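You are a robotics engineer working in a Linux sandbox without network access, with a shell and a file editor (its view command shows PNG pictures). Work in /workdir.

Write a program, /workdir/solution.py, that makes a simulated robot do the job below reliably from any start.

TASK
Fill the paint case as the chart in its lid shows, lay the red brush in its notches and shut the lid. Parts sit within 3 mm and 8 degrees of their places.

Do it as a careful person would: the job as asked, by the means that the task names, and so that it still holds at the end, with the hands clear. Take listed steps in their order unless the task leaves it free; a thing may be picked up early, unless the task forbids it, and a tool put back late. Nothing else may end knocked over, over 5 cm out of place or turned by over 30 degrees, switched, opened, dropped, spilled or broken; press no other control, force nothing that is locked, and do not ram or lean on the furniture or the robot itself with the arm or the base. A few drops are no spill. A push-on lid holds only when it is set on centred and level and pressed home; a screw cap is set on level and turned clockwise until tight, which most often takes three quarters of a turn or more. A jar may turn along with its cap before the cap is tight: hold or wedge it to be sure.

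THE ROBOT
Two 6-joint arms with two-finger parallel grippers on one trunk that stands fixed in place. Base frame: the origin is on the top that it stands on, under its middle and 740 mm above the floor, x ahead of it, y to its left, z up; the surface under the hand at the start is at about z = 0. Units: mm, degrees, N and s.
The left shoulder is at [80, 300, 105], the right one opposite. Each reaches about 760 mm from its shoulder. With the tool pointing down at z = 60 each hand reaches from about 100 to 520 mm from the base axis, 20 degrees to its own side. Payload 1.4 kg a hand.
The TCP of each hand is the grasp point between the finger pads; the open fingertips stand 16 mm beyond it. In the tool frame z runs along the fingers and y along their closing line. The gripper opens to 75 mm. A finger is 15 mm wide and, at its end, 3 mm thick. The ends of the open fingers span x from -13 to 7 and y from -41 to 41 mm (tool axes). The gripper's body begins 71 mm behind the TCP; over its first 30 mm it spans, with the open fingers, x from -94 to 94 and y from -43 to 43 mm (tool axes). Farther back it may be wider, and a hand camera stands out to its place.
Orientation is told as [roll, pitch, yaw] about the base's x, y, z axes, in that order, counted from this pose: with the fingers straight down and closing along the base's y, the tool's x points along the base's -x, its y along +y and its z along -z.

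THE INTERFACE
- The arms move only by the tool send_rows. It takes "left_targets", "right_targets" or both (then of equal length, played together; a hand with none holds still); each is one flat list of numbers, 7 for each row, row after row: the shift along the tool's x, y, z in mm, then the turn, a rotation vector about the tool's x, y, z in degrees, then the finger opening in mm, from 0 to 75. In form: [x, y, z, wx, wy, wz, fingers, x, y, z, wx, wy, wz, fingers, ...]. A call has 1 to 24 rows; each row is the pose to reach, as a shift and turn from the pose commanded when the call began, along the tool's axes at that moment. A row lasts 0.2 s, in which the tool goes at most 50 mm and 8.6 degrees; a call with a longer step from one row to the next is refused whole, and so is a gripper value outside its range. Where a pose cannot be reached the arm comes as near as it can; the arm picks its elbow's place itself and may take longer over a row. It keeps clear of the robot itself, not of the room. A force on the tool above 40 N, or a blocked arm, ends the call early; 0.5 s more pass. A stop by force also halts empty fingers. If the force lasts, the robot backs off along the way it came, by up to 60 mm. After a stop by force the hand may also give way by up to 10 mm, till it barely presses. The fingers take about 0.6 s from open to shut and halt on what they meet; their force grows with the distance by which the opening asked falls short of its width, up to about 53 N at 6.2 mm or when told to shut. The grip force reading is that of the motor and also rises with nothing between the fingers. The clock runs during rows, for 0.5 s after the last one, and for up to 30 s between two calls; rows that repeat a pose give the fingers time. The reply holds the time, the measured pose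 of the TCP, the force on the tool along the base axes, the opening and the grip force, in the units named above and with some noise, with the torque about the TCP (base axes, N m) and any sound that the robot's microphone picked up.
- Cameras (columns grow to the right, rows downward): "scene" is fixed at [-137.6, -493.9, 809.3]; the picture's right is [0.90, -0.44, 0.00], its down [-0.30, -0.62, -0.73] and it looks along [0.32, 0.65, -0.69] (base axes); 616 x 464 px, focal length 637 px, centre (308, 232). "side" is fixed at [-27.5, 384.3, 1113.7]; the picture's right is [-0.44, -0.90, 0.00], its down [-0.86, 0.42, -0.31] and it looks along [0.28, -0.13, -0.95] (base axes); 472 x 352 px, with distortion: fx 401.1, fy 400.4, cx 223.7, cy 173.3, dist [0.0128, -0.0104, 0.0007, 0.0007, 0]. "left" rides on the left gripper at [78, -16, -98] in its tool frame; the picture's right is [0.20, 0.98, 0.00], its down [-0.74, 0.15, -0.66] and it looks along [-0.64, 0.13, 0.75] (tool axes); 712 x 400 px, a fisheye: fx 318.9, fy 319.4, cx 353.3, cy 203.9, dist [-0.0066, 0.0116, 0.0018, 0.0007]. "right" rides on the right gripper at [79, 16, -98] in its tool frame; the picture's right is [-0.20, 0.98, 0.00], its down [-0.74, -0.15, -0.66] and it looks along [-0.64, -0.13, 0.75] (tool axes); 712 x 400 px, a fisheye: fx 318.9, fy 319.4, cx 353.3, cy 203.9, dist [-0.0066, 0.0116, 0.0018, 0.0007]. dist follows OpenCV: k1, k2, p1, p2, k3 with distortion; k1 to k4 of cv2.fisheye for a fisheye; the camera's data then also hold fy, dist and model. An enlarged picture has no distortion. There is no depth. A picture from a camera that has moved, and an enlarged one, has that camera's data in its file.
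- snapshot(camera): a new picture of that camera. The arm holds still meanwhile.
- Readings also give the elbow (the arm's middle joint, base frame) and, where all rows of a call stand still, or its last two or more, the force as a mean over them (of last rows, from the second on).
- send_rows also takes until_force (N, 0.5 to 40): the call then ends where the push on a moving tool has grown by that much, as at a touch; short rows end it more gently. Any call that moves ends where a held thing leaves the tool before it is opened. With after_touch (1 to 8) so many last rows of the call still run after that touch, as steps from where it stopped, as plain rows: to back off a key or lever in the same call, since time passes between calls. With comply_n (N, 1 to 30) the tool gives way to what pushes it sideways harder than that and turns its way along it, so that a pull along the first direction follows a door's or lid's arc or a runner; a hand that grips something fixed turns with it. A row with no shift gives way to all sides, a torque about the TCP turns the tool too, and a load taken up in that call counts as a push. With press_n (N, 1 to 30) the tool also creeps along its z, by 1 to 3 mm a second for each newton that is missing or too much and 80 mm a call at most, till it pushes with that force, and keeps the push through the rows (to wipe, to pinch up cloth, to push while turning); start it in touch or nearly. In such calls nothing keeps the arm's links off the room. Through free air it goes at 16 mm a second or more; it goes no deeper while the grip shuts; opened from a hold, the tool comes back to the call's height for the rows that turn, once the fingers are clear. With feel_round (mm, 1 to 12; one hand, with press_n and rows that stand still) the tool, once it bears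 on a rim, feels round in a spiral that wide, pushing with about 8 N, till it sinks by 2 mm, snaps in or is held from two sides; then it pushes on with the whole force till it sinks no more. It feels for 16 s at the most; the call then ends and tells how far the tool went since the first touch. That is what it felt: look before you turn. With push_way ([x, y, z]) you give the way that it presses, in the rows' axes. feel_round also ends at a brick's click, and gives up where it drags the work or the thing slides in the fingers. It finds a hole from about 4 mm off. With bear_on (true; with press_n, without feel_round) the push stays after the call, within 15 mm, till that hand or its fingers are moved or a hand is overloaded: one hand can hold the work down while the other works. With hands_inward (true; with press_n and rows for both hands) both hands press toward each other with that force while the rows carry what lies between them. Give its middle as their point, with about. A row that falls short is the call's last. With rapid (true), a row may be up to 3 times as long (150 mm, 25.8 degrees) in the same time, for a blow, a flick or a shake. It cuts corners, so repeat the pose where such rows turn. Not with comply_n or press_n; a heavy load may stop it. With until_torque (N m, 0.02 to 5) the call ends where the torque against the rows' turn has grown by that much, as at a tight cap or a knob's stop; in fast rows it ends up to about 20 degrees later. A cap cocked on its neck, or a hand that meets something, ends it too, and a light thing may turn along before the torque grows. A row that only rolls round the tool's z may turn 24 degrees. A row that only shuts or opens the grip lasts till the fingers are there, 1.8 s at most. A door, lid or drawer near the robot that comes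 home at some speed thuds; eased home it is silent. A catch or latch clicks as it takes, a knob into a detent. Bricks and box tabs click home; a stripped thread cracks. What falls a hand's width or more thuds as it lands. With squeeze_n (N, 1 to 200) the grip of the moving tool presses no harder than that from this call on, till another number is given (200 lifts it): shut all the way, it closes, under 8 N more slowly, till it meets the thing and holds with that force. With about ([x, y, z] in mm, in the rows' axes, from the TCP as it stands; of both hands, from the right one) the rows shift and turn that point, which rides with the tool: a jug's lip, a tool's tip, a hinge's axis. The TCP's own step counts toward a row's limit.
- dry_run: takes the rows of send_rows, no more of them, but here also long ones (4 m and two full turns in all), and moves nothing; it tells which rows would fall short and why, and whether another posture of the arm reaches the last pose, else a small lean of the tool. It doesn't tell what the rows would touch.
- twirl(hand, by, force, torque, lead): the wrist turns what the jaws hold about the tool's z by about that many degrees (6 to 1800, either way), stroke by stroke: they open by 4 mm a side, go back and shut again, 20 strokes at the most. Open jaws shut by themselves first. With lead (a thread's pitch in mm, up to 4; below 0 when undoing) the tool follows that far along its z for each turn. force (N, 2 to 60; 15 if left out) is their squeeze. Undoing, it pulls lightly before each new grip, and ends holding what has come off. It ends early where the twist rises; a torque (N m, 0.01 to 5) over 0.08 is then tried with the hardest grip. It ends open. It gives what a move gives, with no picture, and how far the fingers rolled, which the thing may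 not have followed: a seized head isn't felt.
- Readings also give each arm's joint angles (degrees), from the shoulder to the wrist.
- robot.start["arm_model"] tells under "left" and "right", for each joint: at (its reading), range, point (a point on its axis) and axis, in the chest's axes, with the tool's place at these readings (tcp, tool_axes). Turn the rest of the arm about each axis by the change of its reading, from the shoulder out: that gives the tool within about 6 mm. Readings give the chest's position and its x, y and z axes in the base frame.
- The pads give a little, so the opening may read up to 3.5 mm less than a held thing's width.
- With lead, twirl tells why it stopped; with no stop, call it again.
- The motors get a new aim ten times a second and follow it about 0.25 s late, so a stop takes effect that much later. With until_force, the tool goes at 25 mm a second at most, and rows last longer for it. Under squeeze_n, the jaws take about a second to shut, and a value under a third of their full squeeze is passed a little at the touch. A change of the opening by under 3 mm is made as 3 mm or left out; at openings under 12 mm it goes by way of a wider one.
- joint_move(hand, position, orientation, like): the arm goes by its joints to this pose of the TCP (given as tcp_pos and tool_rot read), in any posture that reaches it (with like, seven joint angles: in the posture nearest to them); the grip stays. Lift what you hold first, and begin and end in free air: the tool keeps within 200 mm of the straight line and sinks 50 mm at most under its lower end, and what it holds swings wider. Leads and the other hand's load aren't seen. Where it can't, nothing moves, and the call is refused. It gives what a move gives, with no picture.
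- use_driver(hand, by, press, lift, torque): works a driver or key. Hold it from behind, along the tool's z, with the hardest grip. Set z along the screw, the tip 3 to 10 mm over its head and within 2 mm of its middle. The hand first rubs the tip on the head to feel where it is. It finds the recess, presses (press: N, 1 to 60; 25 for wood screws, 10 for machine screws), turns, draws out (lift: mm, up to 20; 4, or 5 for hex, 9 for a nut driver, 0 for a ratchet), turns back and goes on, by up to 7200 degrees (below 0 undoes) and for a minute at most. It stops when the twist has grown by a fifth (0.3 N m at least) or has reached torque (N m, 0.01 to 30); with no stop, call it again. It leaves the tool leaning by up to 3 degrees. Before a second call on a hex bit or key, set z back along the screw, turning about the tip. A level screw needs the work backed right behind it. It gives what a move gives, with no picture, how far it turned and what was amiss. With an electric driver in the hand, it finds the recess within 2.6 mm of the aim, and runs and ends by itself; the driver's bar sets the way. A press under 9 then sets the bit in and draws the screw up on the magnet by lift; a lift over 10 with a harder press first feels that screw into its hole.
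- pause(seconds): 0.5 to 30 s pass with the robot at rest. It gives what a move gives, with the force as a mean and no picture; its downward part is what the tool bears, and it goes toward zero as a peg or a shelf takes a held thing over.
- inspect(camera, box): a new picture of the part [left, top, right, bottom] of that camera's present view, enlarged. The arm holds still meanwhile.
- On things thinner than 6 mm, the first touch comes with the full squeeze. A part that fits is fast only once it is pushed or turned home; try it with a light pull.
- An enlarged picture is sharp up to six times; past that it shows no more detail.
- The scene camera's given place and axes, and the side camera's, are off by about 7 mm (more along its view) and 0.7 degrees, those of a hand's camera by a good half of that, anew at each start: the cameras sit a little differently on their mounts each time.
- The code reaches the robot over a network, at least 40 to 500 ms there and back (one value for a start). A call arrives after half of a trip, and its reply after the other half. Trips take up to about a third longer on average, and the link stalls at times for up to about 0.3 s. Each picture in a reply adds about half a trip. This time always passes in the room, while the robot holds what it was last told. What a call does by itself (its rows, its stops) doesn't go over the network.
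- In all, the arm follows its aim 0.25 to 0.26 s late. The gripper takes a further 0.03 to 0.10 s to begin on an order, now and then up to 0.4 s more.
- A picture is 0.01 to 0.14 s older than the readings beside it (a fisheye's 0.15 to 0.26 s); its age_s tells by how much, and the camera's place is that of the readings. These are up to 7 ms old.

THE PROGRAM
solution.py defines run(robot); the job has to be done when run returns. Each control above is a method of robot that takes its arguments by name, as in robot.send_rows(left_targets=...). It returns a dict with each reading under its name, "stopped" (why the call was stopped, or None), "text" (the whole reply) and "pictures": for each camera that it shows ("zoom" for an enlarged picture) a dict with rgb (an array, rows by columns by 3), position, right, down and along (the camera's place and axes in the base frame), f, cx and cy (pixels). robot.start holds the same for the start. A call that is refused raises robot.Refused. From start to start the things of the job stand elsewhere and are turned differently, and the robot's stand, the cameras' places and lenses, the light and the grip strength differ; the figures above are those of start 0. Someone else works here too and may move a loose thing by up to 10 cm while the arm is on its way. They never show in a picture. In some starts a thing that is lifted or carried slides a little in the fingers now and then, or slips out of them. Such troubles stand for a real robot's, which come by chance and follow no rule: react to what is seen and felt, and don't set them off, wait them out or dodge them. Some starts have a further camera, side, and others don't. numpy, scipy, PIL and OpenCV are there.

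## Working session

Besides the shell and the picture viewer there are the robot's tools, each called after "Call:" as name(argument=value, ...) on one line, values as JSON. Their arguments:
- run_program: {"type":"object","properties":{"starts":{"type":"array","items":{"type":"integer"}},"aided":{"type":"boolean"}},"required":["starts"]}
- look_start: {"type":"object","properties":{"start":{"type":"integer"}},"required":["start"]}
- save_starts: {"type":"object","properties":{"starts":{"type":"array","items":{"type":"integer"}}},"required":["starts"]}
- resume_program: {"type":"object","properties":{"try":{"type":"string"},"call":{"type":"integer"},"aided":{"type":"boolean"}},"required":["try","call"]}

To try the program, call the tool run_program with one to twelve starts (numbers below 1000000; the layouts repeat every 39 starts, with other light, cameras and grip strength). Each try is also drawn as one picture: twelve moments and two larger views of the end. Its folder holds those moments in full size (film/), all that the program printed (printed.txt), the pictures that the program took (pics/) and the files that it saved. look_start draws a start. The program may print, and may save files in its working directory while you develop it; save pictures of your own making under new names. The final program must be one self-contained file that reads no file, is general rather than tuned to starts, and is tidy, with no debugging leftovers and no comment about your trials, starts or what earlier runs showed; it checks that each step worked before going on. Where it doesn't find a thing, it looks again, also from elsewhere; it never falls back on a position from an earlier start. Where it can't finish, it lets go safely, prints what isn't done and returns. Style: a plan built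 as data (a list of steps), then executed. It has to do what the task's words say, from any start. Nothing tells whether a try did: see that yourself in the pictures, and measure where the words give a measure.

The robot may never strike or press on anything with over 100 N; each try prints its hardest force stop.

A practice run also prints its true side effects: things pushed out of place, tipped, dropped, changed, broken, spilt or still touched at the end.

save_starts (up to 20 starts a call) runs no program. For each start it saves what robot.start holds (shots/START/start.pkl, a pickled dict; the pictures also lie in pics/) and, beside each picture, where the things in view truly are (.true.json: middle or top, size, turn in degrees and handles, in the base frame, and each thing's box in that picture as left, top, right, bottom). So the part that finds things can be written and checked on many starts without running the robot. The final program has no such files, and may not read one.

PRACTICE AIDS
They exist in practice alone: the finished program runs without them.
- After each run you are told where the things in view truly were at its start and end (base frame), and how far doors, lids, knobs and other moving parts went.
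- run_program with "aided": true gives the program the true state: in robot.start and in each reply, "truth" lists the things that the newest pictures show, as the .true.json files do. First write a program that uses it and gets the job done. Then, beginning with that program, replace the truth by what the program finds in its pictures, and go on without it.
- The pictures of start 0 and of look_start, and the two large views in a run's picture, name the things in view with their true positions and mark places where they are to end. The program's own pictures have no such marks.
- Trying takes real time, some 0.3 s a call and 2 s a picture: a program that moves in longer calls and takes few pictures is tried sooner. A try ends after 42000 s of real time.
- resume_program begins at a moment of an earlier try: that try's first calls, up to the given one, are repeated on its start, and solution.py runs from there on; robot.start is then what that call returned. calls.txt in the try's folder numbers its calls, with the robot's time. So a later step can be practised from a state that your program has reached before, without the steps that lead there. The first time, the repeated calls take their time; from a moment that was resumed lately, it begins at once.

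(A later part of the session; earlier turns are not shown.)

```bash
cd /workdir; cat src/52_parts.py src/55_scene.py src/60_job.py
```

```text
# ---------------------------------------------------------------------------
# The parts that are moved
# ---------------------------------------------------------------------------

def colour_gap(a, b, shade=0.28):
    """How unlike two colours are, in standard deviations; shade may dim either by a share, and gloss may pale it."""
    a, b = np.broadcast_arrays(np.maximum(a, 0) + 0.1, np.maximum(b, 0) + 0.1)
    middle = np.sqrt(a * b)
    causes = np.stack([(1 - 0.1 / middle) * np.asarray(shade)[..., None], 0.055 / middle], -1)
    spread = causes @ np.swapaxes(causes, -1, -2) + np.eye(3) * (0.035 + 0.008 / middle[..., None]) ** 2
    d = np.log(a / b)[..., None]
    return np.sqrt((d * np.linalg.solve(spread, d)).sum((-1, -2)))


def best_colour(readings):
    """The median of (sharpness, colour) readings, in which the sharp ones count most."""
    weights, colours = np.array([sharpness ** 2 for sharpness, _ in readings]), np.array([c for _, c in readings])
    return colours[np.argmin(norm(colours[:, None] - colours) @ weights)]


@dataclass
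class Grip:
    """The tool's frame in a part's frame, the width between the pads, and how much such a grip is liked."""
    tool: np.ndarray
    width: float
    liking: float


def grip_frame(heading, pitch, lowest):
    """A tool frame with the pads' ends over the origin and the fingers' lowest corner at a height."""
    r = rot(2, heading) @ rot(1, pitch) @ TOOL_DOWN
    corners = np.array([(TIP_FRONT, 0, TIP_Z), (TIP_BACK, 0, TIP_Z), (-13, 0, 6)]) @ r.T
    x, y, _ = r @ (-1, 0, 12)
    return frame(r, (-x, -y, lowest - corners[:, 2].min()))


PITCHES = (-60, -50, -40, -30, -20, -10, 0, 10, 20, 30, 40)


@dataclass(eq=False)
class Pan:
    """pose is None while a hand holds it; doubt tells how far off it may be."""
    pose: np.ndarray
    doubt: float
    readings: list = field(default_factory=list)

    NAME, SQUEEZE = "pan", 30
    BALLS = balls(grid((-12, 0, 12), (-18, 0, 18), (0, 15)), 0)
    block, fit = staticmethod(pan_block), staticmethod(fit_pan)

    @property
    def colour(self):
        return best_colour(self.readings)

    @property
    def seen_closely(self):
        return any(sharpness > CLOSE for sharpness, _ in self.readings)

    def grips(self):
        lowest = 7.0 if self.pose[2, 3] < 1.5 else 8.5
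        return [Grip(grip_frame(90 * k, pitch, lowest), PAN[1 - k % 2], -2.0 * (k % 2) - 0.06 * abs(pitch + 5))
                for k in range(4) for pitch in PITCHES]

    def locate(self, picture):
        guess = seek(lambda poses: likeness(picture, poses, PAN_MARKS, PAN_SOLID)[0], self.pose,
                     [moves(9, 3, 10, 5), moves(2, 1, 4, 2)])[0] if self.pose[2, 3] < 1.5 else self.pose
        return fit_pan(picture, guess, 2.5, (5, 5, 5, 4, 4, 4))


@dataclass(eq=False)
class Brush:
    """Its x runs from the middle toward the bristles."""
    pose: np.ndarray
    doubt: float

    NAME, SQUEEZE = "brush", 20
    BALLS = balls(line((-74, 0, 0), (74, 0, 0), 12), BRUSH_RADIUS)
    block, fit = staticmethod(brush_block), staticmethod(fit_brush)

    def grips(self):
        lowest = -min(5.5, self.pose[2, 3] - 1.3)
        return [Grip(shift(x) @ grip_frame(heading, pitch, lowest), 2 * BRUSH_RADIUS, -0.06 * abs(pitch) - 0.1 * abs(x))
                for heading in (0, 180) for pitch in PITCHES for x in (-15, 0, 15)]

    def locate(self, picture):
        guess = seek(lambda poses: likeness(picture, poses, BRUSH_MARKS)[0], self.pose,
                     [moves(10, 2, 6, 2), moves(2, 1, 1, 1)])[0]
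        return fit_brush(picture, guess, 2.5)


@dataclass
class Load:
    """A part in a hand; held is its frame in the tool's."""
    part: object
    held: np.ndarray
    width: float

    def balls(self):
        return np.column_stack([apply(self.held, self.part.BALLS[:, :3]), self.part.BALLS[:, 3]])


# ---------------------------------------------------------------------------
# What is known of the things
# ---------------------------------------------------------------------------

ALIKE = 3.6


class Scene:
    """The things on the table, kept up to date from each wide picture."""

    def __init__(self, trodden):
        self.table, self.trodden = Table(), trodden
        self.case, self.case_doubt, self.lid, self.seen_shut = None, np.inf, LID_OPEN, False
        self.swatches = [[] for _ in WELLS]
        self.pans, self.filled = [], []
        self.brush, self.rest, self.brush_laid = None, None, False

    def lid_blocks(self):
        return [] if self.case is None else lid_blocks(self.case, self.lid)

    def low_blocks(self, without=None):
        boxes = [part.block(part.pose) for part in self.pans + [self.brush] if part and part is not without
                 and part.pose is not None]
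        if self.case is not None:
            boxes += case_blocks(self.case) + notch_blocks(self.case)
            boxes += [pan_block(self.case @ shift(*WELLS[k], FLOOR_Z)) for k in self.filled]
        return boxes + ([] if self.rest is None else rest_blocks(self.rest))

    def obstacles(self, without=None):
        """Till the case is found, its lid may stand anywhere."""
        lid = self.lid_blocks() or [block(HERE, (170, -900, 0), (900, 900, 175))]
        return self.low_blocks(without) + lid + [self.table]

    def complete(self):
        return self.brush and len(self.assignment()) + len(self.filled) == len(WELLS)

    def take_in(self, picture, arm=None):
        """Bring everything up to date from a wide picture. Gives the case's fit in it, or None."""
        case = self.track_case(picture, arm)
        self.track_pans(picture, arm)
        self.track_brush(picture)
        self.table.add(picture, self.lid_blocks())
        self.update_table()
        return case

    def update_table(self):
        lid = [] if self.case is None else lid_blocks(self.case, LID_OPEN)[:1]
        self.table.update(self.low_blocks() + lid + self.trodden + FOOT_PLATES)

    def track_case(self, picture, arm):
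        """Find the case in a picture, near where it was if that is known. Gives the fit or None."""
        if self.case is None:
            self.table.add(picture, [])
            places = Table.CELLS[::2, ::2][cv2.erode(np.uint8(~self.table.bare), disc(11))[::2, ::2] > 0]
            places = places[picture.shows(picture.pixels(places)) & (picture.sharpness(places) > 0.42)]
            places = places[(norm(places - (350, 0, 0)) < 420) & (places[:, 0] > 130)]
            guesses = level_frames(places, range(0, 360, 6))
            fit = find_case(picture, guesses, FINE_STAGES, self.filled, self.lid) if len(places) else None
        elif self.lid == 0:
            fit = find_shut_case(picture, self.case)
            self.seen_shut |= fit is not None
            if fit is None and find_case(picture, self.case[None], NEAR_STAGES, self.filled, LID_OPEN):
                self.lid = LID_OPEN
            return fit
        else:
            fit = self.refind_case(picture)
        if fit is None:
            return None
        if arm:
            arm.learn_level(picture, fit)
        doubt = picture.doubt(fit.pose[:3, 3])
        if self.case is None or doubt < self.case_doubt + 8 or norm(fit.pose[:2, 3] - self.case[:2, 3]) > 1.5 * doubt:
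            self.place_case(fit.pose, doubt)
        for k, readings in enumerate(self.swatches if self.lid == LID_OPEN else []):
            colour = swatch_colour(picture, fit.pose, k)
            if colour is not None:
                readings.append((picture.sharpness(fit.pose[:3, 3]), colour))
        return fit

    def place_case(self, pose, doubt):
        """Parts that lie in the case go along with it."""
        case = level(pose)
        for part in self.pans + [self.brush] if self.case is not None else []:
            if part and part.pose is not None and (np.abs(apply(inv(self.case), part.pose[:3, 3])[:2]) < CASE_HALF).all():
                part.pose = case @ inv(self.case) @ part.pose
        self.case, self.case_doubt = case, doubt

    def lose(self, part, pose):
        """Forget a part that has fallen at this pose, so that it is looked for."""
        self.pans = [pan for pan in self.pans if pan is not part]
        self.brush = None if part is self.brush else self.brush
        self.table.unseen[norm(Table.CELLS[..., :2] - pose[:2, 3]) < 90] = 1.0

    def refind_case(self, picture):
        tray = apply(self.case, grid(np.linspace(-110, 110, 7), (-60, -14, 42), (TRAY_Z,)))
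        if (picture.shows(picture.pixels(tray)) & in_sight(tray, picture.pose[:3, 3], self.lid_blocks())).sum() < 4:
            return None
        near = find_case(picture, self.case[None], NEAR_STAGES, self.filled, self.lid)
        if near and near.share > 0.78:
            return near
        far = find_case(picture, self.case @ moves(120, 7, 30, 5), FINE_STAGES, self.filled, self.lid)
        return max(filter(None, (near, far)), key=lambda fit: fit.found * fit.share, default=None)

    def track_pans(self, picture, arm):
        """Merge the pans in a picture with the known ones; forget those in whose place it shows bare table."""
        places = Table.CELLS[40:-20, 30:-30].reshape(-1, 3)
        if self.case is not None:
            places = places[case_blocks(self.case)[0].distance(places) > 8]
        sightings = []
        for fit in find_pans(picture, places):
            colour, doubt = pan_colour(picture, fit.pose), picture.doubt(fit.pose[:3, 3])
            if colour is not None and doubt < 45:
                sightings.append(Pan(level(fit.pose), doubt, [(picture.sharpness(fit.pose[:3, 3]), colour)]))
        lying = [pan for pan in self.pans if pan.pose is not None]
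        costs = np.array([[norm(new.pose[:2, 3] - old.pose[:2, 3]) / (12 + new.doubt + old.doubt)
                           + colour_gap(new.colour, old.colour) / 5 for old in lying] for new in sightings])
        costs = np.minimum(costs.reshape(len(sightings), len(lying)), 1.4)
        pairs = [(sightings[i], lying[j]) for i, j in zip(*linear_sum_assignment(costs)) if costs[i, j] < 1.4]
        for new, old in pairs:
            old.readings += new.readings
            if new.doubt < old.doubt + 3:
                old.pose, old.doubt = new.pose, new.doubt
        met = [pan for pair in pairs for pan in pair]
        self.pans = [pan for pan in self.pans if pan in met or pan not in lying or not self.gone(picture, pan)]
        self.pans += [pan for pan in sightings if pan not in met]

    @staticmethod
    def gone(picture, part):
        """Whether the picture shows bare table all over where a part should be."""
        place = part.pose[:3, 3] * (1, 1, 0)
        reach = 1 + picture.doubt(place) / 2
        pixels = picture.pixels(place + grid((-reach, 0, reach), (-reach, 0, reach), (8,)))
        return (picture.sharpness(place) > 0.6 and picture.shows(pixels, 12).all()
                and picture.sample(pixels, picture.kinds[GREEN]).mean() > 0.85)

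    def track_brush(self, picture):
        if self.brush_laid or self.brush and self.brush.pose is None:
            return
        fit = find_brush(picture, (REST_Z,) if self.brush is None and self.rest is None else (REST_Z, BRUSH_RADIUS))
        if fit is None:
            if self.brush and self.gone(picture, self.brush):
                self.brush = None
            return
        place, known = fit.pose[:3, 3], self.brush
        doubt = picture.doubt(place)
        if known is None or doubt < known.doubt + 3 or norm(place[:2] - known.pose[:2, 3]) > 15 + 2 * doubt:
            on_rest = place[2] > (REST_Z + BRUSH_RADIUS) / 2
            self.brush = known or Brush(fit.pose, doubt)
            self.brush.pose, self.brush.doubt = level(fit.pose, REST_Z if on_rest else BRUSH_RADIUS), doubt
            self.rest = level(fit.pose) if on_rest else self.rest

    def assignment(self):
        """For each empty well whose colour has been found, the pan."""
        wells = [k for k, readings in enumerate(self.swatches) if readings and k not in self.filled]
        if not wells or not self.pans:
            return {}
        chart = np.array([best_colour(self.swatches[k]) for k in wells])
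        shade = np.array([0.15 if pan.seen_closely else 0.28 for pan in self.pans])
        costs = np.minimum(colour_gap(chart[:, None], np.array([pan.colour for pan in self.pans]), shade), ALIKE)
        return {wells[i]: self.pans[j] for i, j in zip(*linear_sum_assignment(costs ** 2)) if costs[i, j] < ALIKE}

    def hiding_places(self):
        """Points on the table where something may still lie unseen, each with how likely that is."""
        weight = self.table.unseen * ~self.table.under(self.low_blocks() + FOOT_PLATES, 10)
        weight = cv2.erode(weight, disc(2))[::4, ::4]
        places = Table.CELLS[::4, ::4] + (0, 0, 8)
        middle = (330, 0, 0) if self.case is None else self.case[:3, 3]
        weight = weight * ramp(norm(places - middle), 620, 380)
        weight *= ramp(np.minimum(*(norm(places - arm_base(side)) for side in SIDE)), 760, 640)
        weight *= np.where(self.table.at(self.table.to_edge, places) > 0, 1.0, 0.15)
        return places[weight > 0.01], weight[weight > 0.01]


# ---------------------------------------------------------------------------
# Getting about and looking round
# ---------------------------------------------------------------------------

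def other(side):
    return "right" if side == "left" else "left"


class Moved(Setback):
    """Something is not where it was, and the plan for it has to be made anew."""

    def __init__(self, what):
        super().__init__(f"{what} was not where it had been")


class Awkward(Setback):
    """A part is held in a way that does not serve, and has to be put down and taken anew."""


def shifted(before, after, period=360):
    return norm(before[:2, 3] - after[:2, 3]) > 16 or abs(wrap(yaw_of(before) - yaw_of(after), period)) > 9


class Rig:
    """The two arms and the cameras in the scene."""

    def __init__(self, robot):
        self.robot, self.rng = robot, np.random.default_rng(0)
        self.arms = {side: Arm(robot, side) for side in SIDE}
        self.scene = Scene([arm.shadow() for arm in self.arms.values()] + [block(HERE, (-50, -50, 0), (50, 50, 1))])
        self.fixed = {name: Picture(data) for name, data in robot.start["pictures"].items() if name not in SIDE}

    def space(self, arm, opening, without=None, other_at=None, loaded=True):
        """The room for an arm; other_at is a tool frame at which to imagine the other arm."""
        mate = self.arms[other(arm.side)]
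        return Space(arm.side, self.scene.obstacles(without), opening, arm.load_balls() if loaded else None,
                     mate.balls(other_at), arm.spoilt)

    def travel(self, arm, goal, opening=None, wary=False):
        """Go to a tool frame by a clear way. If wary, stop short of it to see that the case has stayed put."""
        opening = arm.opening if opening is None else opening
        way = self.space(arm, arm.width if arm.load else max(opening, arm.opening)).way(arm.aim, goal, self.rng)
        if way is None:
            raise Setback(f"no clear way for the {arm.side} arm")
        pace = 2.0 if arm.load else 3.5
        far = np.flatnonzero(norm(way[:, :3, 3] - goal[:3, 3]) > 90)
        if wary and len(far) > 3:
            arm.move(way[:far[-1] + 1], opening, pace)
            case, way = self.scene.case, way[far[-1] + 1:]
            self.glance(arm)
            if shifted(case, self.scene.case):
                raise Moved("the case")
        arm.move(way, opening, pace)

    def berth(self, arm):
        """A place near its own base where an arm is out of the way."""
        space = Space(arm.side, self.scene.obstacles(), OPEN)
        out = SIDE[arm.side]
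        tools = space.tools([(bearing * out, radius, z, 0, pitch, 0) for bearing in (30, 10, -10, -30)
                             for radius in (190, 240) for z, pitch in ((130, -10), (205, -25))])
        return tools[np.argmax(np.minimum(space.gaps(tools), 20) - 0.1 * np.arange(len(tools)))]

    def park(self, arm):
        berth = self.berth(arm)
        if norm(arm.aim[:3, 3] - berth[:3, 3]) > 10 or norm(to_vector(inv(arm.aim) @ berth)[3:]) > 5:
            self.travel(arm, berth)

    def hide_robot(self, picture, looking=None):
        for arm in self.arms.values():
            centres, radii = arm.balls()
            count = sum(map(len, LINK_BALLS[:2])) if arm is looking else len(radii)
            picture.hide_balls(centres[:count], np.maximum(radii[:count], 9))
        for post in POSTS:
            centres = line(post.a, post.b, 20)
            picture.hide_balls(centres, np.full(len(centres), post.radius))
        return picture

    def glance(self, arm):
        """Take in a wide picture from a hand's camera."""
        picture = self.hide_robot(arm.glance(), arm)
        if arm.load:
            arm.hide_load(picture, 6.0)
        return picture, self.scene.take_in(picture, arm)

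    def zoom_fixed(self, name, middle, reach):
        """Take in a fixed camera's enlarged picture of a square on the table, if that is in its view."""
        lens = self.fixed[name]
        pixels = lens.pixels(middle + grid((-reach, reach), (-reach, reach), (0, 30)))
        low, high = np.clip(pixels.min(0), 0, lens.size), np.clip(pixels.max(0), 0, lens.size)
        if (high - low).min() > 25 and np.abs(pixels).max() < 5000:
            zoom = self.robot.inspect(camera=name, box=np.r_[low, high].astype(int).tolist())["pictures"]["zoom"]
            self.scene.take_in(self.hide_robot(Picture(zoom, lens.gain)))

    def scan_fixed(self):
        """Go over the table with the fixed cameras wherever something may still be hiding."""
        for name, lens in self.fixed.items():
            picture = self.hide_robot(Picture(self.robot.snapshot(camera=name)["pictures"][name], lens.gain))
            self.scene.take_in(picture)
            tiles = list(grid((20, 290, 540), (-420, -140, 140, 420), (0,)))
            while tiles and not self.scene.complete():
                places, weights = self.scene.hiding_places()
                weights = weights * picture.shows(picture.pixels(places)) * (self.scene.table.at(
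                    self.scene.table.to_edge, places) > 0) * in_sight(places, picture.pose[:3, 3], self.scene.lid_blocks())
                gains = [weights @ (np.abs(places - tile)[:, :2].max(1) < 150) for tile in tiles]
                if max(gains) < 1.0:
                    break
                self.zoom_fixed(name, tiles.pop(int(np.argmax(gains))), 175)

    def view(self, places, weights, normal=(0, 0, 1), least=0.5):
        """Move a hand to where its camera sees most of the places, and take that in. False if there is no such view."""
        if len(places) > 350:
            chosen = self.rng.choice(len(places), 350, p=weights / weights.sum())
            places, weights = places[chosen], np.full(350, weights.sum() / 350)
        offers = []
        for arm in (arm for arm in self.arms.values() if not arm.load and arm.at_lid is None):
            space = self.space(arm, OPEN)
            options = self.rng.uniform((-130, 130, 70, -118, -60, -40), (130, 620, 330, 118, 15, 40), (4000, 6))
            options = options[joint_room(joints_of(arm.side, space.tools(options))) > 6]
            cameras = space.tools(options) @ arm.mount
            way = cameras[:, None, :3, 3] - places
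            worth = (arm.lens.shows(arm.lens.project(apply(inv(cameras), places)), 30) * ramp(norm(way), 640, 330)
                     * ramp((unit(way) * normal).sum(-1), 0.2, 0.6)
                     * in_sight(places, cameras[:, None, :3, 3], self.scene.lid_blocks()[:1])) @ weights
            rating = worth / (1 + space.length(options, space.coordinates(arm.aim)) / 2500)
            best = np.argsort(-rating)[:200]
            best = best[(space.gaps(space.tools(options[best])) > 18) & (worth[best] > least)]
            offers += [(rating[k], arm, space, space.tools(options[k])) for k in best[:3]]
        for _, arm, space, tool in sorted(offers, key=lambda offer: -offer[0]):
            way = space.way(arm.aim, tool, self.rng)
            if way is not None:
                arm.move(way, OPEN, pace=3.5)
                self.glance(arm)
                return True
        return False

    def look_again(self, found):
        """Search afresh for something that is not where it was."""
        self.scene.table.unseen = np.maximum(self.scene.table.unseen, 0.15)
        self.scan_fixed()
        for _ in range(8):
            if found() or not self.view(*self.scene.hiding_places()):
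                break
```

```bash
cd /workdir; cat src/62_carry.py
```

```text
# ---------------------------------------------------------------------------
# Choosing how to move a part
# ---------------------------------------------------------------------------

GAPE, STANDOFF = 16.0, (60.0, 35.0)


@dataclass
class Move:
    rating: float
    arm: Arm
    grip: Grip
    goal: np.ndarray


def rate_stops(space, tools):
    """How well a hand can come down to each tool frame, by its clearance and its joints' room; -inf if not at all."""
    stops = np.array([shift(z=z) @ tools for z in (0.0, 7.0, STANDOFF[-1])])
    room = joint_room(joints_of(space.side, stops)).min(0)
    ratings = np.full(len(tools), -np.inf)
    worth = np.flatnonzero(room > 4)
    if len(worth):
        down, low, high = space.gaps(stops[:, worth]).reshape(3, -1)
        gap = np.minimum(low, high)
        reach = norm(tools[worth, :2, 3] - arm_base(space.side)[:2])
        rating = np.minimum(gap, 9) + 0.4 * np.minimum(room[worth], 14) - 0.008 * reach - 2 * np.maximum(4 - gap, 0)
        ratings[worth] = np.where((down > 0.3) & (gap > 1.5), rating - space.dislike(tools[worth]), -np.inf)
    return ratings


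def release_opening(width):
    """Between two seated pans the fingers have little room."""
    return width + (7.0 if width == PAN[0] else 12.0)


def free_arms(rig):
    """Each arm that may pick something up, with where the other one will be meanwhile."""
    for arm in rig.arms.values():
        mate = rig.arms[other(arm.side)]
        if arm.at_lid is None:
            yield arm, rig.berth(mate) if mate.at_lid is None else mate.at_lid


def ways_to_pick(rig, part):
    """For each free arm: the other arm's place, and the rated grips by which it can take the part, best first."""
    grips = part.grips()
    for arm, other_at in free_arms(rig):
        rated = []
        for width in {grip.width for grip in grips}:
            some = [grip for grip in grips if grip.width == width]
            ratings = rate_stops(rig.space(arm, width + GAPE, part, other_at, False), part.pose @ [g.tool for g in some])
            rated += [(rating + grip.liking, grip) for rating, grip in zip(ratings, some) if rating > -np.inf]
        yield arm, other_at, sorted(rated, key=lambda pair: -pair[0])


def ways_to_move(rig, part, goals, most_grips=99):
    """The ways in which one hand can bring a part to one of the goals, best first."""
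    found = []
    for arm, other_at, rated in ways_to_pick(rig, part):
        for rating, grip in rated[:most_grips]:
            ratings = rate_stops(rig.space(arm, release_opening(grip.width), part, other_at, False), goals @ grip.tool)
            found += [Move(rating + more, arm, grip, goal) for more, goal in zip(ratings, goals) if more > -np.inf]
    return sorted(found, key=lambda move: -move.rating)


def free_spots(rig, part, count):
    """Level frames on bare table, well away from everything, the nearer ones to the part first."""
    scene = rig.scene
    places = np.column_stack([rig.rng.uniform((90, -450), (520, 450), (700, 2)), np.zeros(700)])
    size = part.block(HERE).half[:2].max()
    gaps = [o.distance(places) for o in scene.low_blocks(part) + FOOT_PLATES]
    gaps += [o.distance(places) - 50 for o in POSTS + [scene.table]] + [scene.table.at(scene.table.to_edge, places) - 40]
    gaps += [o.distance(places + (0, 0, z)) - 45 for o in lid_blocks(scene.case, LID_OPEN) for z in (0, 150)]
    places = places[(np.min(gaps, 0) > size + 22) & scene.table.at(scene.table.bare, places)]
    middle = (part.pose[:3, 3] + (280, 0, 0)) / 2
    places = places[np.argsort(norm(places - middle) * rig.rng.uniform(0.4, 1, len(places)))[:count]]
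    height = BRUSH_RADIUS if isinstance(part, Brush) else 0.0
    return frame(rot(2, rig.rng.uniform(0, 360, len(places))), places + (0, 0, height))


def ways_to_set_aside(rig, part):
    spots = free_spots(rig, part, 12)
    return ways_to_move(rig, part, (spots[:, None] @ frame(rot(2, np.arange(0, 360, 60)))).reshape(-1, 4, 4), 5)


def way_by_table(rig, part, goals):
    """A move to a free spot from which one more move brings the part to a goal, or None."""
    found, tried, lying = [], [], part.pose
    for move in ways_to_set_aside(rig, part):
        if len(tried) < 14 and sum(norm(move.goal[:2, 3] - spot[:2, 3]) < 1 for spot in tried) < 3:
            tried.append(move.goal)
            part.pose = move.goal
            found += [(move.rating + 2 * onward.rating, move) for onward in ways_to_move(rig, part, goals)[:1]]
            part.pose = lying
            if len(found) > 3:
                break
    return max(found, key=lambda pair: pair[0], default=(0, None))[1]


# ---------------------------------------------------------------------------
# Picking up and putting down
# ---------------------------------------------------------------------------

def raised(rig, arm, tool, opening, heights, without=None):
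    """The tool frame lifted by the first of the heights that leaves it room."""
    tools = np.array([shift(z=z) @ tool for z in heights])
    room = np.minimum(rig.space(arm, opening, without).gaps(tools), 2 * joint_room(joints_of(arm.side, tools)))
    return tools[np.argmax(np.minimum(room, 10) - 0.01 * np.arange(len(tools)))]


def look_closely(rig, arm, part):
    """Measure a lying part from near by; gives its frame as this hand sees it."""
    picture = arm.look(apply(part.pose, (0, 0, 8)), 145 if isinstance(part, Pan) else 260)
    fit = part.locate(picture)
    if fit is None:
        rig.scene.lose(part, part.pose)
        raise Moved(f"the {part.NAME}")
    if isinstance(part, Pan):
        colour = pan_colour(picture, fit.pose)
        dbg('colour', np.array2string(colour, precision=2) if colour is not None else None, np.array2string(part.colour, precision=2), picture.sharpness(fit.pose[:3, 3]))  #D
        part.readings += [] if colour is None else [(picture.sharpness(fit.pose[:3, 3]), colour)]
        if part.pose[2, 3] < 1.5 and tilt_of(part.pose) < 1:
            arm.learn_level(picture, fit)
    return fit.pose


def pick(rig, part, move, still_wanted=lambda: True):
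    arm, grip, scene = move.arm, move.grip, rig.scene
    mate, opening = rig.arms[other(arm.side)], grip.width + GAPE
    if mate.at_lid is None:
        rig.park(mate)
    planned, case = part.pose, scene.case
    rig.travel(arm, raised(rig, arm, planned @ grip.tool, opening, STANDOFF), opening, wary=near_lid(scene, planned))
    rig.glance(arm)
    if part not in scene.pans + [scene.brush] or shifted(planned, part.pose, 180) or not still_wanted():
        raise Moved(f"the {part.NAME}")
    if shifted(case, scene.case):
        raise Moved("the case")
    if abs(wrap(yaw_of(part.pose) - yaw_of(planned))) > 90:
        if isinstance(part, Brush):
            raise Moved("the brush")
        part.pose = part.pose @ flat(0, 0, 180)
    if part.doubt > 10:
        part.pose = level(look_closely(rig, arm, part), part.pose[2, 3])
    arm.settle(shift(z=16) @ part.pose @ grip.tool)
    pose = look_closely(rig, arm, part)
    dbg('close', to_vector(inv(part.pose) @ pose), arm.offsets)  #D
    if not still_wanted():
        raise Setback("the pan is not of the colour that it seemed")
    arm.settle(pose @ grip.tool @ inv(arm.tool) @ arm.aim, (0, 0, -9.0))
    arm.move(opening=0, squeeze_n=part.SQUEEZE)
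    if abs(arm.width + 1 - grip.width) > 3:
        arm.move(opening=opening)
        raise Setback(f"the fingers did not close on the {part.NAME}")
    arm.load, part.pose = Load(part, inv(arm.tool) @ pose, arm.width), None
    arm.move(raised(rig, arm, arm.aim, arm.width, (33.0, 25.0)), pace=1.2)


def near_lid(scene, pose):
    return min(box.distance(pose[:3, 3] + (0, 0, 100)) for box in scene.lid_blocks()) < 170


def look_at_load(arm, measure=True):
    """A close picture with the held part marked as hidden in it, after finding anew how that sits in the fingers."""
    load = arm.load
    picture = arm.look(arm.tool[:3, 3], 190 if isinstance(load.part, Pan) else 260)
    if measure:
        load.held = inv(arm.tool) @ find_load(picture, arm.tool, load)
    arm.hide_load(picture, 0.7)
    return picture


def find_load(picture, tool, load):
    """The held part's frame; between the pads it can only slide along them and turn about the closing line."""
    closing = np.abs(load.held[1, :3]) > 0.7
    spread = np.r_[np.where(closing, 0.5, 3.0), np.where(closing, 6.0, 1.0)]
    if isinstance(load.part, Brush):
        spread[3] = 0.1
    fits = []
    for slide in sorted(grid((0, -3, 3), (0,), (0, 3), (0,), (0, -10, 10), (0,)), key=norm):
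        guess = tool @ shift(z=12) @ from_vector(slide) @ shift(z=-12) @ load.held
        fits += filter(None, [load.part.fit(picture, guess, 2.0, spread)])
        if fits and fits[-1].share > 0.85:
            break
    if not fits:
        raise Setback(f"the {load.part.NAME} is not seen in the hand")
    dbg('  load fits', len(fits), max('%.2f/%d' % (f.share, f.shown) for f in fits)) if len(fits) > 1 or fits[0].share < .85 else 0  #D
    return max(fits, key=lambda fit: fit.share * fit.found).pose


def let_go(rig, arm, opening):
    """Open the fingers and lift them clear."""
    load, arm.load = arm.load, None
    load.part.pose, load.part.doubt = arm.tool @ load.held, 6.0
    arm.move(opening=opening)
    arm.move([shift(z=12) @ arm.aim, raised(rig, arm, arm.aim, opening, (32.0, 24.0))], pace=0.8)


def set_down(rig, arm, goal):
    """Stand the held part on the table."""
    rig.travel(arm, raised(rig, arm, goal @ inv(arm.load.held), arm.width, (33.0, 25.0)))
    look_at_load(arm)
    part, held = arm.load.part, arm.load.held
    arm.move(shift(z=5) @ goal @ inv(held), pace=0.8)
    arm.lower(held[:3, 3], goal[2, 3] - 1.0, np.array([0, 0, 1.0]))
    let_go(rig, arm, arm.width + GAPE)
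    part.pose = level(part.pose, goal[2, 3])
    rig.glance(arm)


# ---------------------------------------------------------------------------
# Putting parts into the case
# ---------------------------------------------------------------------------

def measure_case(rig, arm, picture):
    """The case's frame as this hand sees it in a close picture."""
    scene = rig.scene
    fit = find_case(picture, scene.case[None], NEAR_STAGES, scene.filled, scene.lid)
    if fit is None:
        raise Moved("the case")
    arm.learn_level(picture, fit)
    scene.place_case(fit.pose, 4.0)
    return fit.pose


def approach(rig, arm, goals):
    """Bring the held part over the one of the goals (in the case's frame) that suits its grip, and give that goal."""
    scene, held = rig.scene, arm.load.held
    rig.park(rig.arms[other(arm.side)])
    ratings = rate_stops(rig.space(arm, arm.width + 3, loaded=False), shift(z=2) @ scene.case @ goals @ inv(held))
    if ratings.max() == -np.inf:
        raise Awkward(f"the {arm.load.part.NAME} cannot be put in as it is held")
    goal, case = goals[ratings.argmax()], scene.case
    rig.travel(arm, raised(rig, arm, case @ goal @ inv(held), arm.width, (30.0, 24.0)), wary=True)
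    rig.glance(arm)
    if shifted(case, scene.case):
        raise Moved("the case")
    return goal


class Seating:
    """A held pan on its way into a well, which leaves it only half a millimetre a side.

    The pan is tilted, its low corner dipped into the well and slid into the well's corner; then it can go down.
    gaps are from the low corner to the well's two walls, height is that corner's over the tray.
    """

    TILT, HOVER_GAP, DIP = (4.5, 6.0), 3.0, -1.6

    def __init__(self, rig, arm, well):
        self.rig, self.arm, self.mouth = rig, arm, shift(*WELLS[well], TRAY_Z)
        self.signs = np.where(apply(inv(rig.scene.case @ self.mouth), arm_base(arm.side))[:2] < 0, -1.0, 1.0)
        self.corner = np.r_[self.signs * PAN[:2] / 2, 0]
        self.measure()

    def measure(self, sunk=False):
        """A sunk pan's lower edges are hidden, so its place in the hand is then taken as it was."""
        arm = self.arm
        self.place = measure_case(self.rig, arm, look_at_load(arm, not sunk)) @ self.mouth
        self.pan = inv(self.place) @ arm.tool @ arm.load.held
        low = apply(self.pan, self.corner)
        self.gaps, self.height = WELL_HALF - self.signs * low[:2], low[2]
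        dbg('gaps', self.gaps, 'h %.1f' % low[2], 'pan', to_vector(self.pan), 'held', to_vector(arm.load.held)[:3], 'sunk' * sunk)  #D

    def posed(self, gaps, height, tilt=1.0):
        r = rot(1, self.TILT[1] * tilt * self.signs[0]) @ rot(0, -self.TILT[0] * tilt * self.signs[1])
        return frame(r, np.r_[self.signs * (np.array(WELL_HALF) - gaps), height]) @ shift(*-self.corner)

    def aim_for(self, pan):
        """The aim that moves the pan from where it was measured to this frame."""
        return self.place @ pan @ inv(self.place @ self.pan) @ self.arm.aim

    def hover(self):
        for n in range(7):
            wanted = self.posed(self.HOVER_GAP, 4.0 if self.height < 12 else 6.0)
            aim = between(self.arm.aim, self.aim_for(wanted), [1.0 if n < 2 else 0.7])[0]
            self.arm.settle(aim, self.place[:3, :3] @ np.r_[3 * self.signs, -6])
            self.measure()
            turn = to_vector(inv(wanted) @ self.pan)[3:]
            if (np.abs(self.gaps - self.HOVER_GAP).max() < 1.8 and 1 < self.height < 9
                    and abs(turn[2]) < 0.6 and norm(turn) < 1.8):
                break

    def slide(self):
        """Whether the low corner got into the well's corner."""
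        up = self.place[:3, 2]
        self.arm.lower(apply(self.arm.load.held, self.corner), self.place[:3, 3] @ up + self.DIP, up)
        step = np.r_[self.signs * (self.gaps + 2.8), 0]
        for _ in range(5):
            self.arm.move(shift(*self.place[:3, :3] @ step) @ self.arm.aim, pace=0.2)
            self.measure(sunk=True)
            if self.gaps.min() < (-1.7 if self.height < -1.2 else -0.8):
                break
            if self.gaps.max() < 0.75 and self.height < -0.6:
                return True
            step = np.r_[self.signs * (self.gaps + 0.8) * (self.gaps > 0.6), np.clip(self.DIP - self.height, -2, 1)]
        return False

    def sink(self):
        """Whether the pan went down."""
        self.arm.move([self.aim_for(self.posed(self.gaps, -4.5, 0.8)), self.aim_for(self.posed(self.gaps + 1, -7, 0.1))],
                      pace=0.25)
        self.measure(sunk=True)
        return self.pan[2, 3] < -2.5 and np.abs(self.pan[:2, 3]).max() < 1.8


def seat_pan(rig, arm, well):
    if approach(rig, arm, well_goals(well))[0, 0] < 0:
        arm.load.held = arm.load.held @ flat(0, 0, 180)
    for _ in range(4):
        seating = Seating(rig, arm, well)
        seating.hover()
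        if seating.slide() and seating.sink():
            break
        arm.move(shift(z=14) @ arm.tool, pace=0.5)
    else:
        raise Awkward("the pan did not go into its well")
    part = arm.load.part
    let_go(rig, arm, release_opening(PAN[np.abs(arm.load.held[1, :2]).argmax()]))
    confirm_seat(rig, arm, part, well)


def confirm_seat(rig, arm, part, well):
    scene, seat = rig.scene, shift(*WELLS[well], FLOOR_Z)
    part.pose = scene.case @ seat
    picture = arm.look(part.pose[:3, 3], 190)
    scene.filled.append(well)
    try:
        case = measure_case(rig, arm, picture)
    finally:
        scene.filled.remove(well)
    pan = find_lodged_pan(picture, case, seat)
    dbg('lodged', None if pan is None else to_vector(inv(seat) @ pan))  #D
    if pan is not None and sits(pan, seat):
        scene.filled.append(well)
        scene.pans.remove(part)
    else:
        part.pose = part.pose if pan is None else scene.case @ pan
        raise Setback("the pan does not sit in its well")


def lay_in_notches(rig, arm):
    scene, brush = rig.scene, arm.load.part
    goal = approach(rig, arm, BRUSH_GOALS)
    height = 14.0
    for _ in range(8):
        place = measure_case(rig, arm, look_at_load(arm)) @ goal
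        off = inv(place) @ arm.tool @ arm.load.held
        ends = apply(off, [(-NOTCH_X, 0, 0), (NOTCH_X, 0, 0)])
        dbg('brush off', to_vector(off), 'held', to_vector(arm.load.held)[:3])  #D
        if abs(off[0, 3]) < 1.2 and np.abs(ends[:, 1]).max() < 1.5 and np.ptp(ends[:, 2]) < 2.5 and off[2, 3] < 11:
            break
        upright = frame(rot(0, np.degrees(np.arctan2(off[2, 1], off[2, 2]))), (0, 0, height))
        arm.settle(place @ upright @ inv(place @ off) @ arm.aim)
        height = 8.5
    arm.lower(arm.load.held[:3, 3], (place[:3, 3] + 0.5 * place[:3, 2]) @ place[:3, 2], place[:3, 2])
    let_go(rig, arm, release_opening(2 * BRUSH_RADIUS))
    brush.pose = scene.case @ goal
    picture = arm.look(brush.pose[:3, 3], 260)
    fit = brush.locate(picture)
    if fit is None:
        raise Setback("the brush is not seen in its notches")
    picture.hide(apply(inv(picture.pose), brush_block(fit.pose, 1.0).corners()))
    laid = inv(measure_case(rig, arm, picture)) @ fit.pose
    brush.pose = scene.case @ level(laid, max(laid[2, 3], LAID_Z))
    x, y, z = (inv(goal) @ laid)[:3, 3]
    dbg('laid', to_vector(inv(goal) @ laid))  #D
    scene.brush_laid = abs(x) < 2.3 and abs(y) < 2.3 and z < 4 and abs(yaw_of(laid)) < 3
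```

```bash
cd /workdir; cat src/64_lid.py src/70_survey.py
```

```text
# ---------------------------------------------------------------------------
# Turning the lid
# ---------------------------------------------------------------------------

OVERLAP, PLAY, LET_DOWN = 17.0, 9.0, -4.0


def fork_frame(x, flip, slope, slant, angle):
    """The tool frame, in the case's, and the opening that put the lid's edge between the fingers.

    The fingers point along a lid of the angle slope, turned sideways by slant. Over the last degrees the
    lower one stays above the case's rim and slides out from under the lid; angles below 0 draw it on.
    """
    edge = apply(lid_frame(HERE, max(angle, 0)), (x, -LID_LENGTH, LID_INNER))
    axes = frame(rot(0, -slope), edge)
    skew, thick = np.radians(slope - max(angle, 0)), LID_OUTER - LID_INNER
    depth = OVERLAP + thick * max(0.0, -np.sin(skew))
    outer = PLAY + max(thick * np.cos(skew), thick / np.cos(skew) + depth * np.tan(skew))
    inner = max(min(0.0, depth * np.tan(skew)) - PLAY * ramp(angle, 80, LID_OPEN), outer - 3 - OPEN)
    opening, tip = min(OPEN, outer - inner), apply(axes, (0, depth, inner))
    if tip[2] < TRAY_Z + 4:
        tip[1:] = edge[1] + (edge[2] - TRAY_Z - 4) / np.tan(np.radians(slope)) + 3 * min(angle, 0), TRAY_Z + 4
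    r = axes[:3, :3] @ rot(2, slant) @ rot(0, -90) @ rot(2, 90 + 90 * flip)
    return frame(r, tip + axes[:3, 2] * opening / 2) @ shift(z=-TIP_Z), opening


@dataclass
class Fork:
    """A way to turn the lid with its edge loosely between the open fingers, so that it can neither fall nor slam.

    first and last are the fingers' slope and slant with the lid open and at the angle end.
    """
    arm: Arm
    x: float
    flip: int
    first: np.ndarray
    last: np.ndarray
    end: float

    def at(self, angle):
        slope, slant = self.last + (self.first - self.last) * ramp(angle, max(self.end, 0), LID_OPEN)
        return fork_frame(self.x, self.flip, slope, slant, angle)

    def sweep(self, case, start, end, step):
        angles = np.linspace(start, end, int(abs(end - start) / step) + 2)
        tools, openings = zip(*map(self.at, angles))
        return angles, case @ np.array(tools), np.array(openings)

    def drawn_back(self, case, angle, distance):
        slope = self.first[0] if angle == LID_OPEN else self.last[0]
        return case @ shift(*rot(0, -slope) @ (0, -distance, 0)) @ self.at(angle)[0]


def lid_shell(case, angle):
    """The lid as a hollow tray with its tab."""
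    lid, (x, y) = lid_frame(case, max(angle, 0)), (CASE_HALF[0], -LID_LENGTH)
    return [block(lid, low, high) for low, high in (
        ((-x, y, 13), (x, 0, LID_OUTER)), ((-x, y, LID_INNER), (x, y + 7, LID_OUTER)),
        ((-x, y, LID_INNER), (7 - x, 0, LID_OUTER)), ((x - 7, y, LID_INNER), (x, 0, LID_OUTER)),
        ((-19, y - 13, 8), (19, y, LID_OUTER + 1)))]


def rate_fork_frames(rig, space, angle, tools, openings):
    """How well a hand can stand at these frames with the lid at the angle; -inf if not at all."""
    room = joint_room(joints_of(space.side, tools))
    gaps = np.full(len(tools), -99.0)
    gaps[room > 4] = space.gaps(shift(z=8 * (angle < 20)) @ tools[room > 4])
    for k in np.flatnonzero(gaps > 2):
        gaps[k] = min(gaps[k], 8 + Space(space.side, lid_shell(rig.scene.case, angle), openings[k]).gaps(tools[k])[0])
    return np.where(gaps > 2, np.minimum(gaps, 12) + 0.4 * np.minimum(room, 14), -np.inf)


def ways_to_fork(rig, end, sides=tuple(SIDE)):
    """Forks that can turn the lid from open to the angle, best first."""
    scene, found = rig.scene, []
    slants = np.arange(-60, 61, 15)
    starts = grid((47, 55, 65, 75, 88, 100, 112), slants)
    ends = grid([slope for slope in (30, 37, 45, 55, 65, 75) if abs(slope - max(end, 0)) <= 55], slants)
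    for side in sides:
        arm, mate = rig.arms[side], rig.arms[other(side)]
        space = Space(side, scene.low_blocks() + [scene.table], OPEN, None, mate.balls(rig.berth(mate)))

        def best(x, flip, options, angle):
            tools, openings = zip(*(fork_frame(x, flip, *option, angle) for option in options))
            ratings = rate_fork_frames(rig, space, angle, scene.case @ np.array(tools), openings)
            ratings -= 0.06 * np.abs(options[:, 1]) + 0.002 * np.maximum(np.abs(options[:, 0] - angle) - 15, 0) ** 2
            return [(ratings[k], options[k]) for k in np.argsort(-ratings)[:2] if ratings[k] > -np.inf]

        for x, flip in itertools.product((-104, -90, 90, 104) + (-50, 50) * (end > 20), (-1, 1)):
            firsts = best(x, flip, starts, LID_OPEN)
            for (a, first), (b, last) in itertools.product(firsts, best(x, flip, ends, end) if firsts else []):
                fork = Fork(arm, x, flip, first, last, end)
                stops = [(LID_OPEN, fork.drawn_back(scene.case, LID_OPEN, 40), OPEN),
                         *list(zip(*fork.sweep(scene.case, LID_OPEN, end, 14)))[1:-1]]
                worst = min(rate_fork_frames(rig, space, angle, tool[None], [opening])[0] for angle, tool, opening in stops)
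                if worst > -np.inf:
                    found.append((a + b + worst, fork))
                    break
    return [fork for _, fork in sorted(found, key=lambda pair: -pair[0])]


def take_lid(rig, fork):
    """Put the fingers round the open lid's edge and ease it forward."""
    arm, scene, case = fork.arm, rig.scene, rig.scene.case
    rig.park(rig.arms[other(arm.side)])
    rig.travel(arm, fork.drawn_back(case, LID_OPEN, 40), OPEN, wary=True)
    rig.glance(arm)
    if shifted(case, scene.case):
        raise Moved("the case")
    arm.follow([fork.drawn_back(scene.case, LID_OPEN, distance) for distance in (33, 16, 0)], [OPEN] * 3, 1)
    turn_lid(rig, fork, 95.0)
    if not feels_lid(arm):
        raise Setback("the lid is not between the fingers")
    turn_lid(rig, fork, fork.end)


def turn_lid(rig, fork, angle):
    arm, scene = fork.arm, rig.scene
    angles, tools, openings = fork.sweep(scene.case, scene.lid, angle, 2.0)
    reached = -1
    try:
        arm.follow(tools, openings, 10)
    except Setback:
        reached = np.argmin(norm(tools[:, :3, 3] - arm.tool[:3, 3]))
        raise
    finally:
        arm.at_lid, scene.lid = tools[reached], max(angles[reached], 0)


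def feels_lid(arm):
    """Whether the lid is between the fingers."""
    opening = arm.opening
    arm.move(opening=0, squeeze_n=4)
    width = arm.width
    arm.move(opening=opening)
    dbg('lid width', width)  #D
    return width > 8


def leave_lid_open(rig, fork):
    arm, scene = fork.arm, rig.scene
    if arm.at_lid is not None:
        try:
            turn_lid(rig, fork, LID_OPEN)
        finally:
            arm.at_lid, scene.lid = None, LID_OPEN
        arm.move([fork.drawn_back(scene.case, LID_OPEN, distance) for distance in (0, 40)], OPEN)
        rig.glance(arm)


def imagine_held_lid(rig, fork, question):
    """The answer to a question about the scene, if the lid were held by this fork."""
    fork.arm.at_lid, rig.scene.lid = rig.scene.case @ fork.at(fork.end)[0], fork.end
    try:
        return question()
    finally:
        fork.arm.at_lid, rig.scene.lid = None, LID_OPEN


def best_hold(rig, parts):
    """The fork that leaves the other hand the best grips on parts behind the lid, or None."""
    def best_grips():
        return sum(max([20 + rated[0][0] for _, _, rated in ways_to_pick(rig, part) if rated] + [0]) for part in parts)

    holds = []
    for side, angle in itertools.product(SIDE, (55.0, 30.0)):
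        for rank, fork in enumerate(ways_to_fork(rig, angle, [side])):
            rating = imagine_held_lid(rig, fork, best_grips)
            holds += [(rating + 0.03 * angle - 0.4 * rank, fork)] if rating > 0 else []
    return max(holds, key=lambda hold: hold[0])[1] if holds else None


# ---------------------------------------------------------------------------
# The steps of the job
# ---------------------------------------------------------------------------

def raise_hands(rig):
    """Note what the first pictures show, and lift both hands above the height of any open lid."""
    for picture in rig.fixed.values():
        rig.scene.take_in(rig.hide_robot(picture))
    for arm in rig.arms.values():
        rig.scene.take_in(rig.hide_robot(arm.adopt(rig.robot.start["pictures"][arm.side]), arm), arm)
    for arm in rig.arms.values():
        space = Space(arm.side, [], OPEN)
        bearing, radius, _, heading = space.coordinates(arm.aim)[:4]
        arm.move(space.tools([(bearing, radius, 205, heading, -20, 0), (bearing, 220, 205, 0, -25, 0)]), OPEN, pace=3)
    rig.scan_fixed()


def find_the_case(rig):
    for _ in range(5):
        if rig.scene.case is None:
            rig.view(*rig.scene.hiding_places())


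def read_the_chart(rig):
    scene = rig.scene
    for _ in range(4):
        unread = [k for k, readings in enumerate(scene.swatches) if not readings]
        if unread:
            lid = lid_frame(scene.case, LID_OPEN)
            tray = apply(scene.case, grid(np.linspace(-100, 100, 4), (-40, 40), (TRAY_Z + 1,)))
            places = np.vstack([apply(lid, SWATCHES[unread] * (1, 1, 0) + (0, 0, LID_INNER - 1)), tray])
            normals = np.vstack([np.tile(-lid[:3, 2], (len(unread), 1)), np.tile((0, 0, 1), (len(tray), 1))])
            rig.view(places, np.r_[np.full(len(unread), 8 / len(unread)), np.ones(len(tray))], normals)


def search(rig, found, views=10):
    for _ in range(views):
        if found() or not rig.view(*rig.scene.hiding_places()):
            break


def find_the_parts(rig):
    search(rig, rig.scene.complete)


def look_round(rig, centres, views):
    """Look at what counts as an obstacle near these places only because it has not been seen."""
    table, places = rig.scene.table, Table.CELLS[::4, ::4]
    nearness = ramp(norm(places[:, :, None] - np.array(centres) * (1, 1, 0)).min(-1), 300, 120)
    for _ in range(views):
        weights = nearness * (table.distance(places) < 0) * ramp(table.unseen[::4, ::4], 0.2, 0.8)
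        if weights.sum() < 10 or not rig.view(places[weights > 0], weights[weights > 0], least=8):
            break


def round_the_lid(scene):
    return list(apply(scene.case, grid((-120, 0, 120), (-60, 150), (0,))))


def find_the_room(rig):
    parts = [part for part in rig.scene.pans + [rig.scene.brush] if part and part.pose is not None]
    look_round(rig, round_the_lid(rig.scene) + [part.pose[:3, 3] for part in parts], 5)


def trapped_pans(rig):
    """The pans near the lid that no hand can get at."""
    return [pan for pan in rig.scene.assignment().values() if pan.pose is not None and near_lid(rig.scene, pan.pose)
            and not any(rated and rated[0][0] > 0 for _, _, rated in ways_to_pick(rig, pan))]


def clear_behind_lid(rig):
    """One hand holds the lid forward while the other looks behind it and fetches out what lies there."""
    scene = rig.scene
    behind = apply(scene.case, grid(np.linspace(-110, 110, 8), (112, 135, 160), (8,)))
    trapped, all_found = trapped_pans(rig), len(scene.assignment()) + len(scene.filled) == len(WELLS)
    if all_found and not trapped:
        return
    spot = behind[np.argmax(scene.table.at(scene.table.unseen, behind) - 0.002 * norm(behind - behind.mean(0)))]
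    fork = best_hold(rig, trapped or [Pan(flat(*spot[:2], yaw_of(scene.case)), 0.0)])
    if fork is None:
        look_round(rig, round_the_lid(scene), 3)
        raise Setback("the lid cannot be held aside")
    helper = rig.arms[other(fork.arm.side)]
    try:
        take_lid(rig, fork)
        if not all_found:
            rig.view(behind, np.ones(len(behind)))
        for pan in [pan for pan in scene.pans if pan in trapped or under_lid(scene.case, pan.pose)]:
            moves_aside = ways_to_set_aside(rig, pan) if pan in scene.pans else []
            if moves_aside:
                pick(rig, pan, moves_aside[0])
                set_down(rig, helper, moves_aside[0].goal)
    finally:
        with suppress(Setback):
            steady(rig, helper)
            rig.park(helper)
        leave_lid_open(rig, fork)
    if trapped_pans(rig):
        raise Setback("a pan is still out of reach behind the lid")


def under_lid(case, pose):
    x, y, _ = apply(inv(case), pose[:3, 3])
    return abs(x) < CASE_HALF[0] + 10 and 0 < y - HINGE[1] < 110


def fetch(rig, wanted, goals):
    """Get the part that wanted() names into a hand that can bring it to a goal (in the case's frame)."""
    scene = rig.scene
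    for arm in rig.arms.values():
        if arm.load and arm.load.part is wanted():
            return arm
        if arm.load:
            put_aside(rig, arm)
    if wanted() is None:
        rig.look_again(lambda: wanted() is not None)
    for _ in range(3):
        part = wanted()
        if part is None:
            clear_behind_lid(rig)
            continue
        direct = ways_to_move(rig, part, scene.case @ goals)
        if direct and direct[0].rating > 0:
            pick(rig, part, direct[0], lambda: wanted() is part)
            return direct[0].arm
        move = way_by_table(rig, part, scene.case @ goals)
        if move:
            pick(rig, part, move)
            set_down(rig, move.arm, move.goal)
        elif direct:
            pick(rig, part, direct[0], lambda: wanted() is part)
            return direct[0].arm
        elif part in trapped_pans(rig):
            clear_behind_lid(rig)
        else:
            round_it = part.pose[:3, 3] + grid(np.linspace(-120, 120, 7), np.linspace(-120, 120, 7), (0,))
            rig.view(round_it, 0.1 + scene.table.at(scene.table.unseen, round_it))
    raise Setback("it is not found, or no hand can take it")


def put_aside(rig, arm):
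    """Stand what a hand holds on a free spot."""
    load = arm.load
    load.part.pose = arm.tool @ load.held
    spots = free_spots(rig, load.part, 25)
    load.part.pose = None
    goals = (spots[:, None] @ frame(rot(2, np.arange(0, 360, 45)))).reshape(-1, 4, 4)
    ratings = rate_stops(rig.space(arm, arm.width + GAPE, loaded=False), shift(z=1) @ goals @ inv(load.held))
    if not len(goals) or ratings.max() == -np.inf:
        raise Setback(f"there is no free spot for the {load.part.NAME}")
    set_down(rig, arm, goals[ratings.argmax()])


def fill_well(rig, well):
    arm = fetch(rig, lambda: rig.scene.assignment().get(well), well_goals(well))
    try:
        seat_pan(rig, arm, well)
    except Awkward:
        put_aside(rig, arm)
        raise


def lay_the_brush(rig):
    arm = fetch(rig, lambda: rig.scene.brush, BRUSH_GOALS)
    try:
        lay_in_notches(rig, arm)
    except Awkward:
        put_aside(rig, arm)
        raise


def ease_lid_down(rig):
    """Turn the lid as far down as a hand can follow it, and slip the fingers off."""
    scene = rig.scene
    fork = next((fork for end in (LET_DOWN, 15.0, 35.0, 60.0) for fork in ways_to_fork(rig, end)), None)
    if fork is None:
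        look_round(rig, round_the_lid(scene), 3)
        raise Setback("no hand can turn the lid")
    arm = fork.arm
    try:
        take_lid(rig, fork)
    except Setback:
        if scene.lid > 20:
            leave_lid_open(rig, fork)
            raise
    arm.at_lid, scene.lid = None, 0.0
    away = fork.drawn_back(scene.case, fork.end, 30)
    arm.move([away, raised(rig, arm, away, OPEN, (40.0, 20.0, 0.0))], OPEN, pace=0.8)


def shut_the_lid(rig):
    scene = rig.scene
    if scene.lid > 0:
        ease_lid_down(rig)
    top = apply(scene.case, loop(*CASE_HALF, HINGE[2] + LID_OUTER + 1, 30))
    rig.view(top, np.ones(len(top)))


def withdraw(rig):
    for arm in rig.arms.values():
        if arm.load:
            put_aside(rig, arm)
        rig.park(arm)


def steady(rig, arm):
    """After a setback: note whether the hand still holds its part, lift it clear and look round."""
    if arm.load and arm.width < arm.load.width - 4:
        rig.scene.lose(arm.load.part, arm.tool @ arm.load.held)
        arm.load = None
    if arm.tool[2, 3] < 60:
        arm.move(raised(rig, arm, arm.tool, arm.width, (70 - arm.tool[2, 3], 25.0, 12.0)),
                 None if arm.load else max(arm.opening, arm.width + 4))
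        rig.glance(arm)


# ---------------------------------------------------------------------------
# The plan
# ---------------------------------------------------------------------------

@dataclass
class Step:
    """do(rig) is tried till done(scene) holds; a step without done is through once it ends without a setback."""
    name: str
    do: object
    done: object = None
    tries: int = 3
    vital: bool = False


PLAN = [
    Step("raise the hands", raise_hands, vital=True),
    Step("find the case", find_the_case, lambda scene: scene.case is not None, vital=True),
    Step("read the chart", read_the_chart, lambda scene: all(scene.swatches), vital=True),
    Step("find the pans and the brush", find_the_parts),
    Step("see how much room there is", find_the_room),
    Step("fetch out pans from behind the lid", clear_behind_lid),
    *(Step(f"fill well {k % 6 + 1} of the {('back', 'front')[k // 6]} row", partial(fill_well, well=k),
           lambda scene, k=k: k in scene.filled, tries=7, vital=True) for k in range(len(WELLS))),
    Step("lay the brush in its notches", lay_the_brush, lambda scene: scene.brush_laid, tries=7, vital=True),
    Step("shut the lid", shut_the_lid, lambda scene: scene.seen_shut, tries=5, vital=True),
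]


def attempt(rig, step):
    """Whether the step got done."""
    for _ in range(step.tries):
        if step.done and step.done(rig.scene):
            return True
        try:
            step.do(rig)
            if not step.done:
                return True
        except (Setback, rig.robot.Refused) as setback:
            print(f"{step.name}: {setback}")
            for arm in rig.arms.values():
                if arm.tool[2, 3] < 90 and not isinstance(setback, Moved):
                    arm.spoilt.append(arm.tool)
                with suppress(Setback, rig.robot.Refused):
                    steady(rig, arm)
    return bool(step.done and step.done(rig.scene))


def run(robot):
    rig = Rig(robot)
    for k, step in enumerate(PLAN):
        if not attempt(rig, step) and step.vital:
            print("Not done: " + "; ".join(later.name for later in PLAN[k:] if later.vital))
            break
    else:
        print("The case is filled, the brush laid in and the lid shut.")
    attempt(rig, Step("draw the hands back", withdraw))
```

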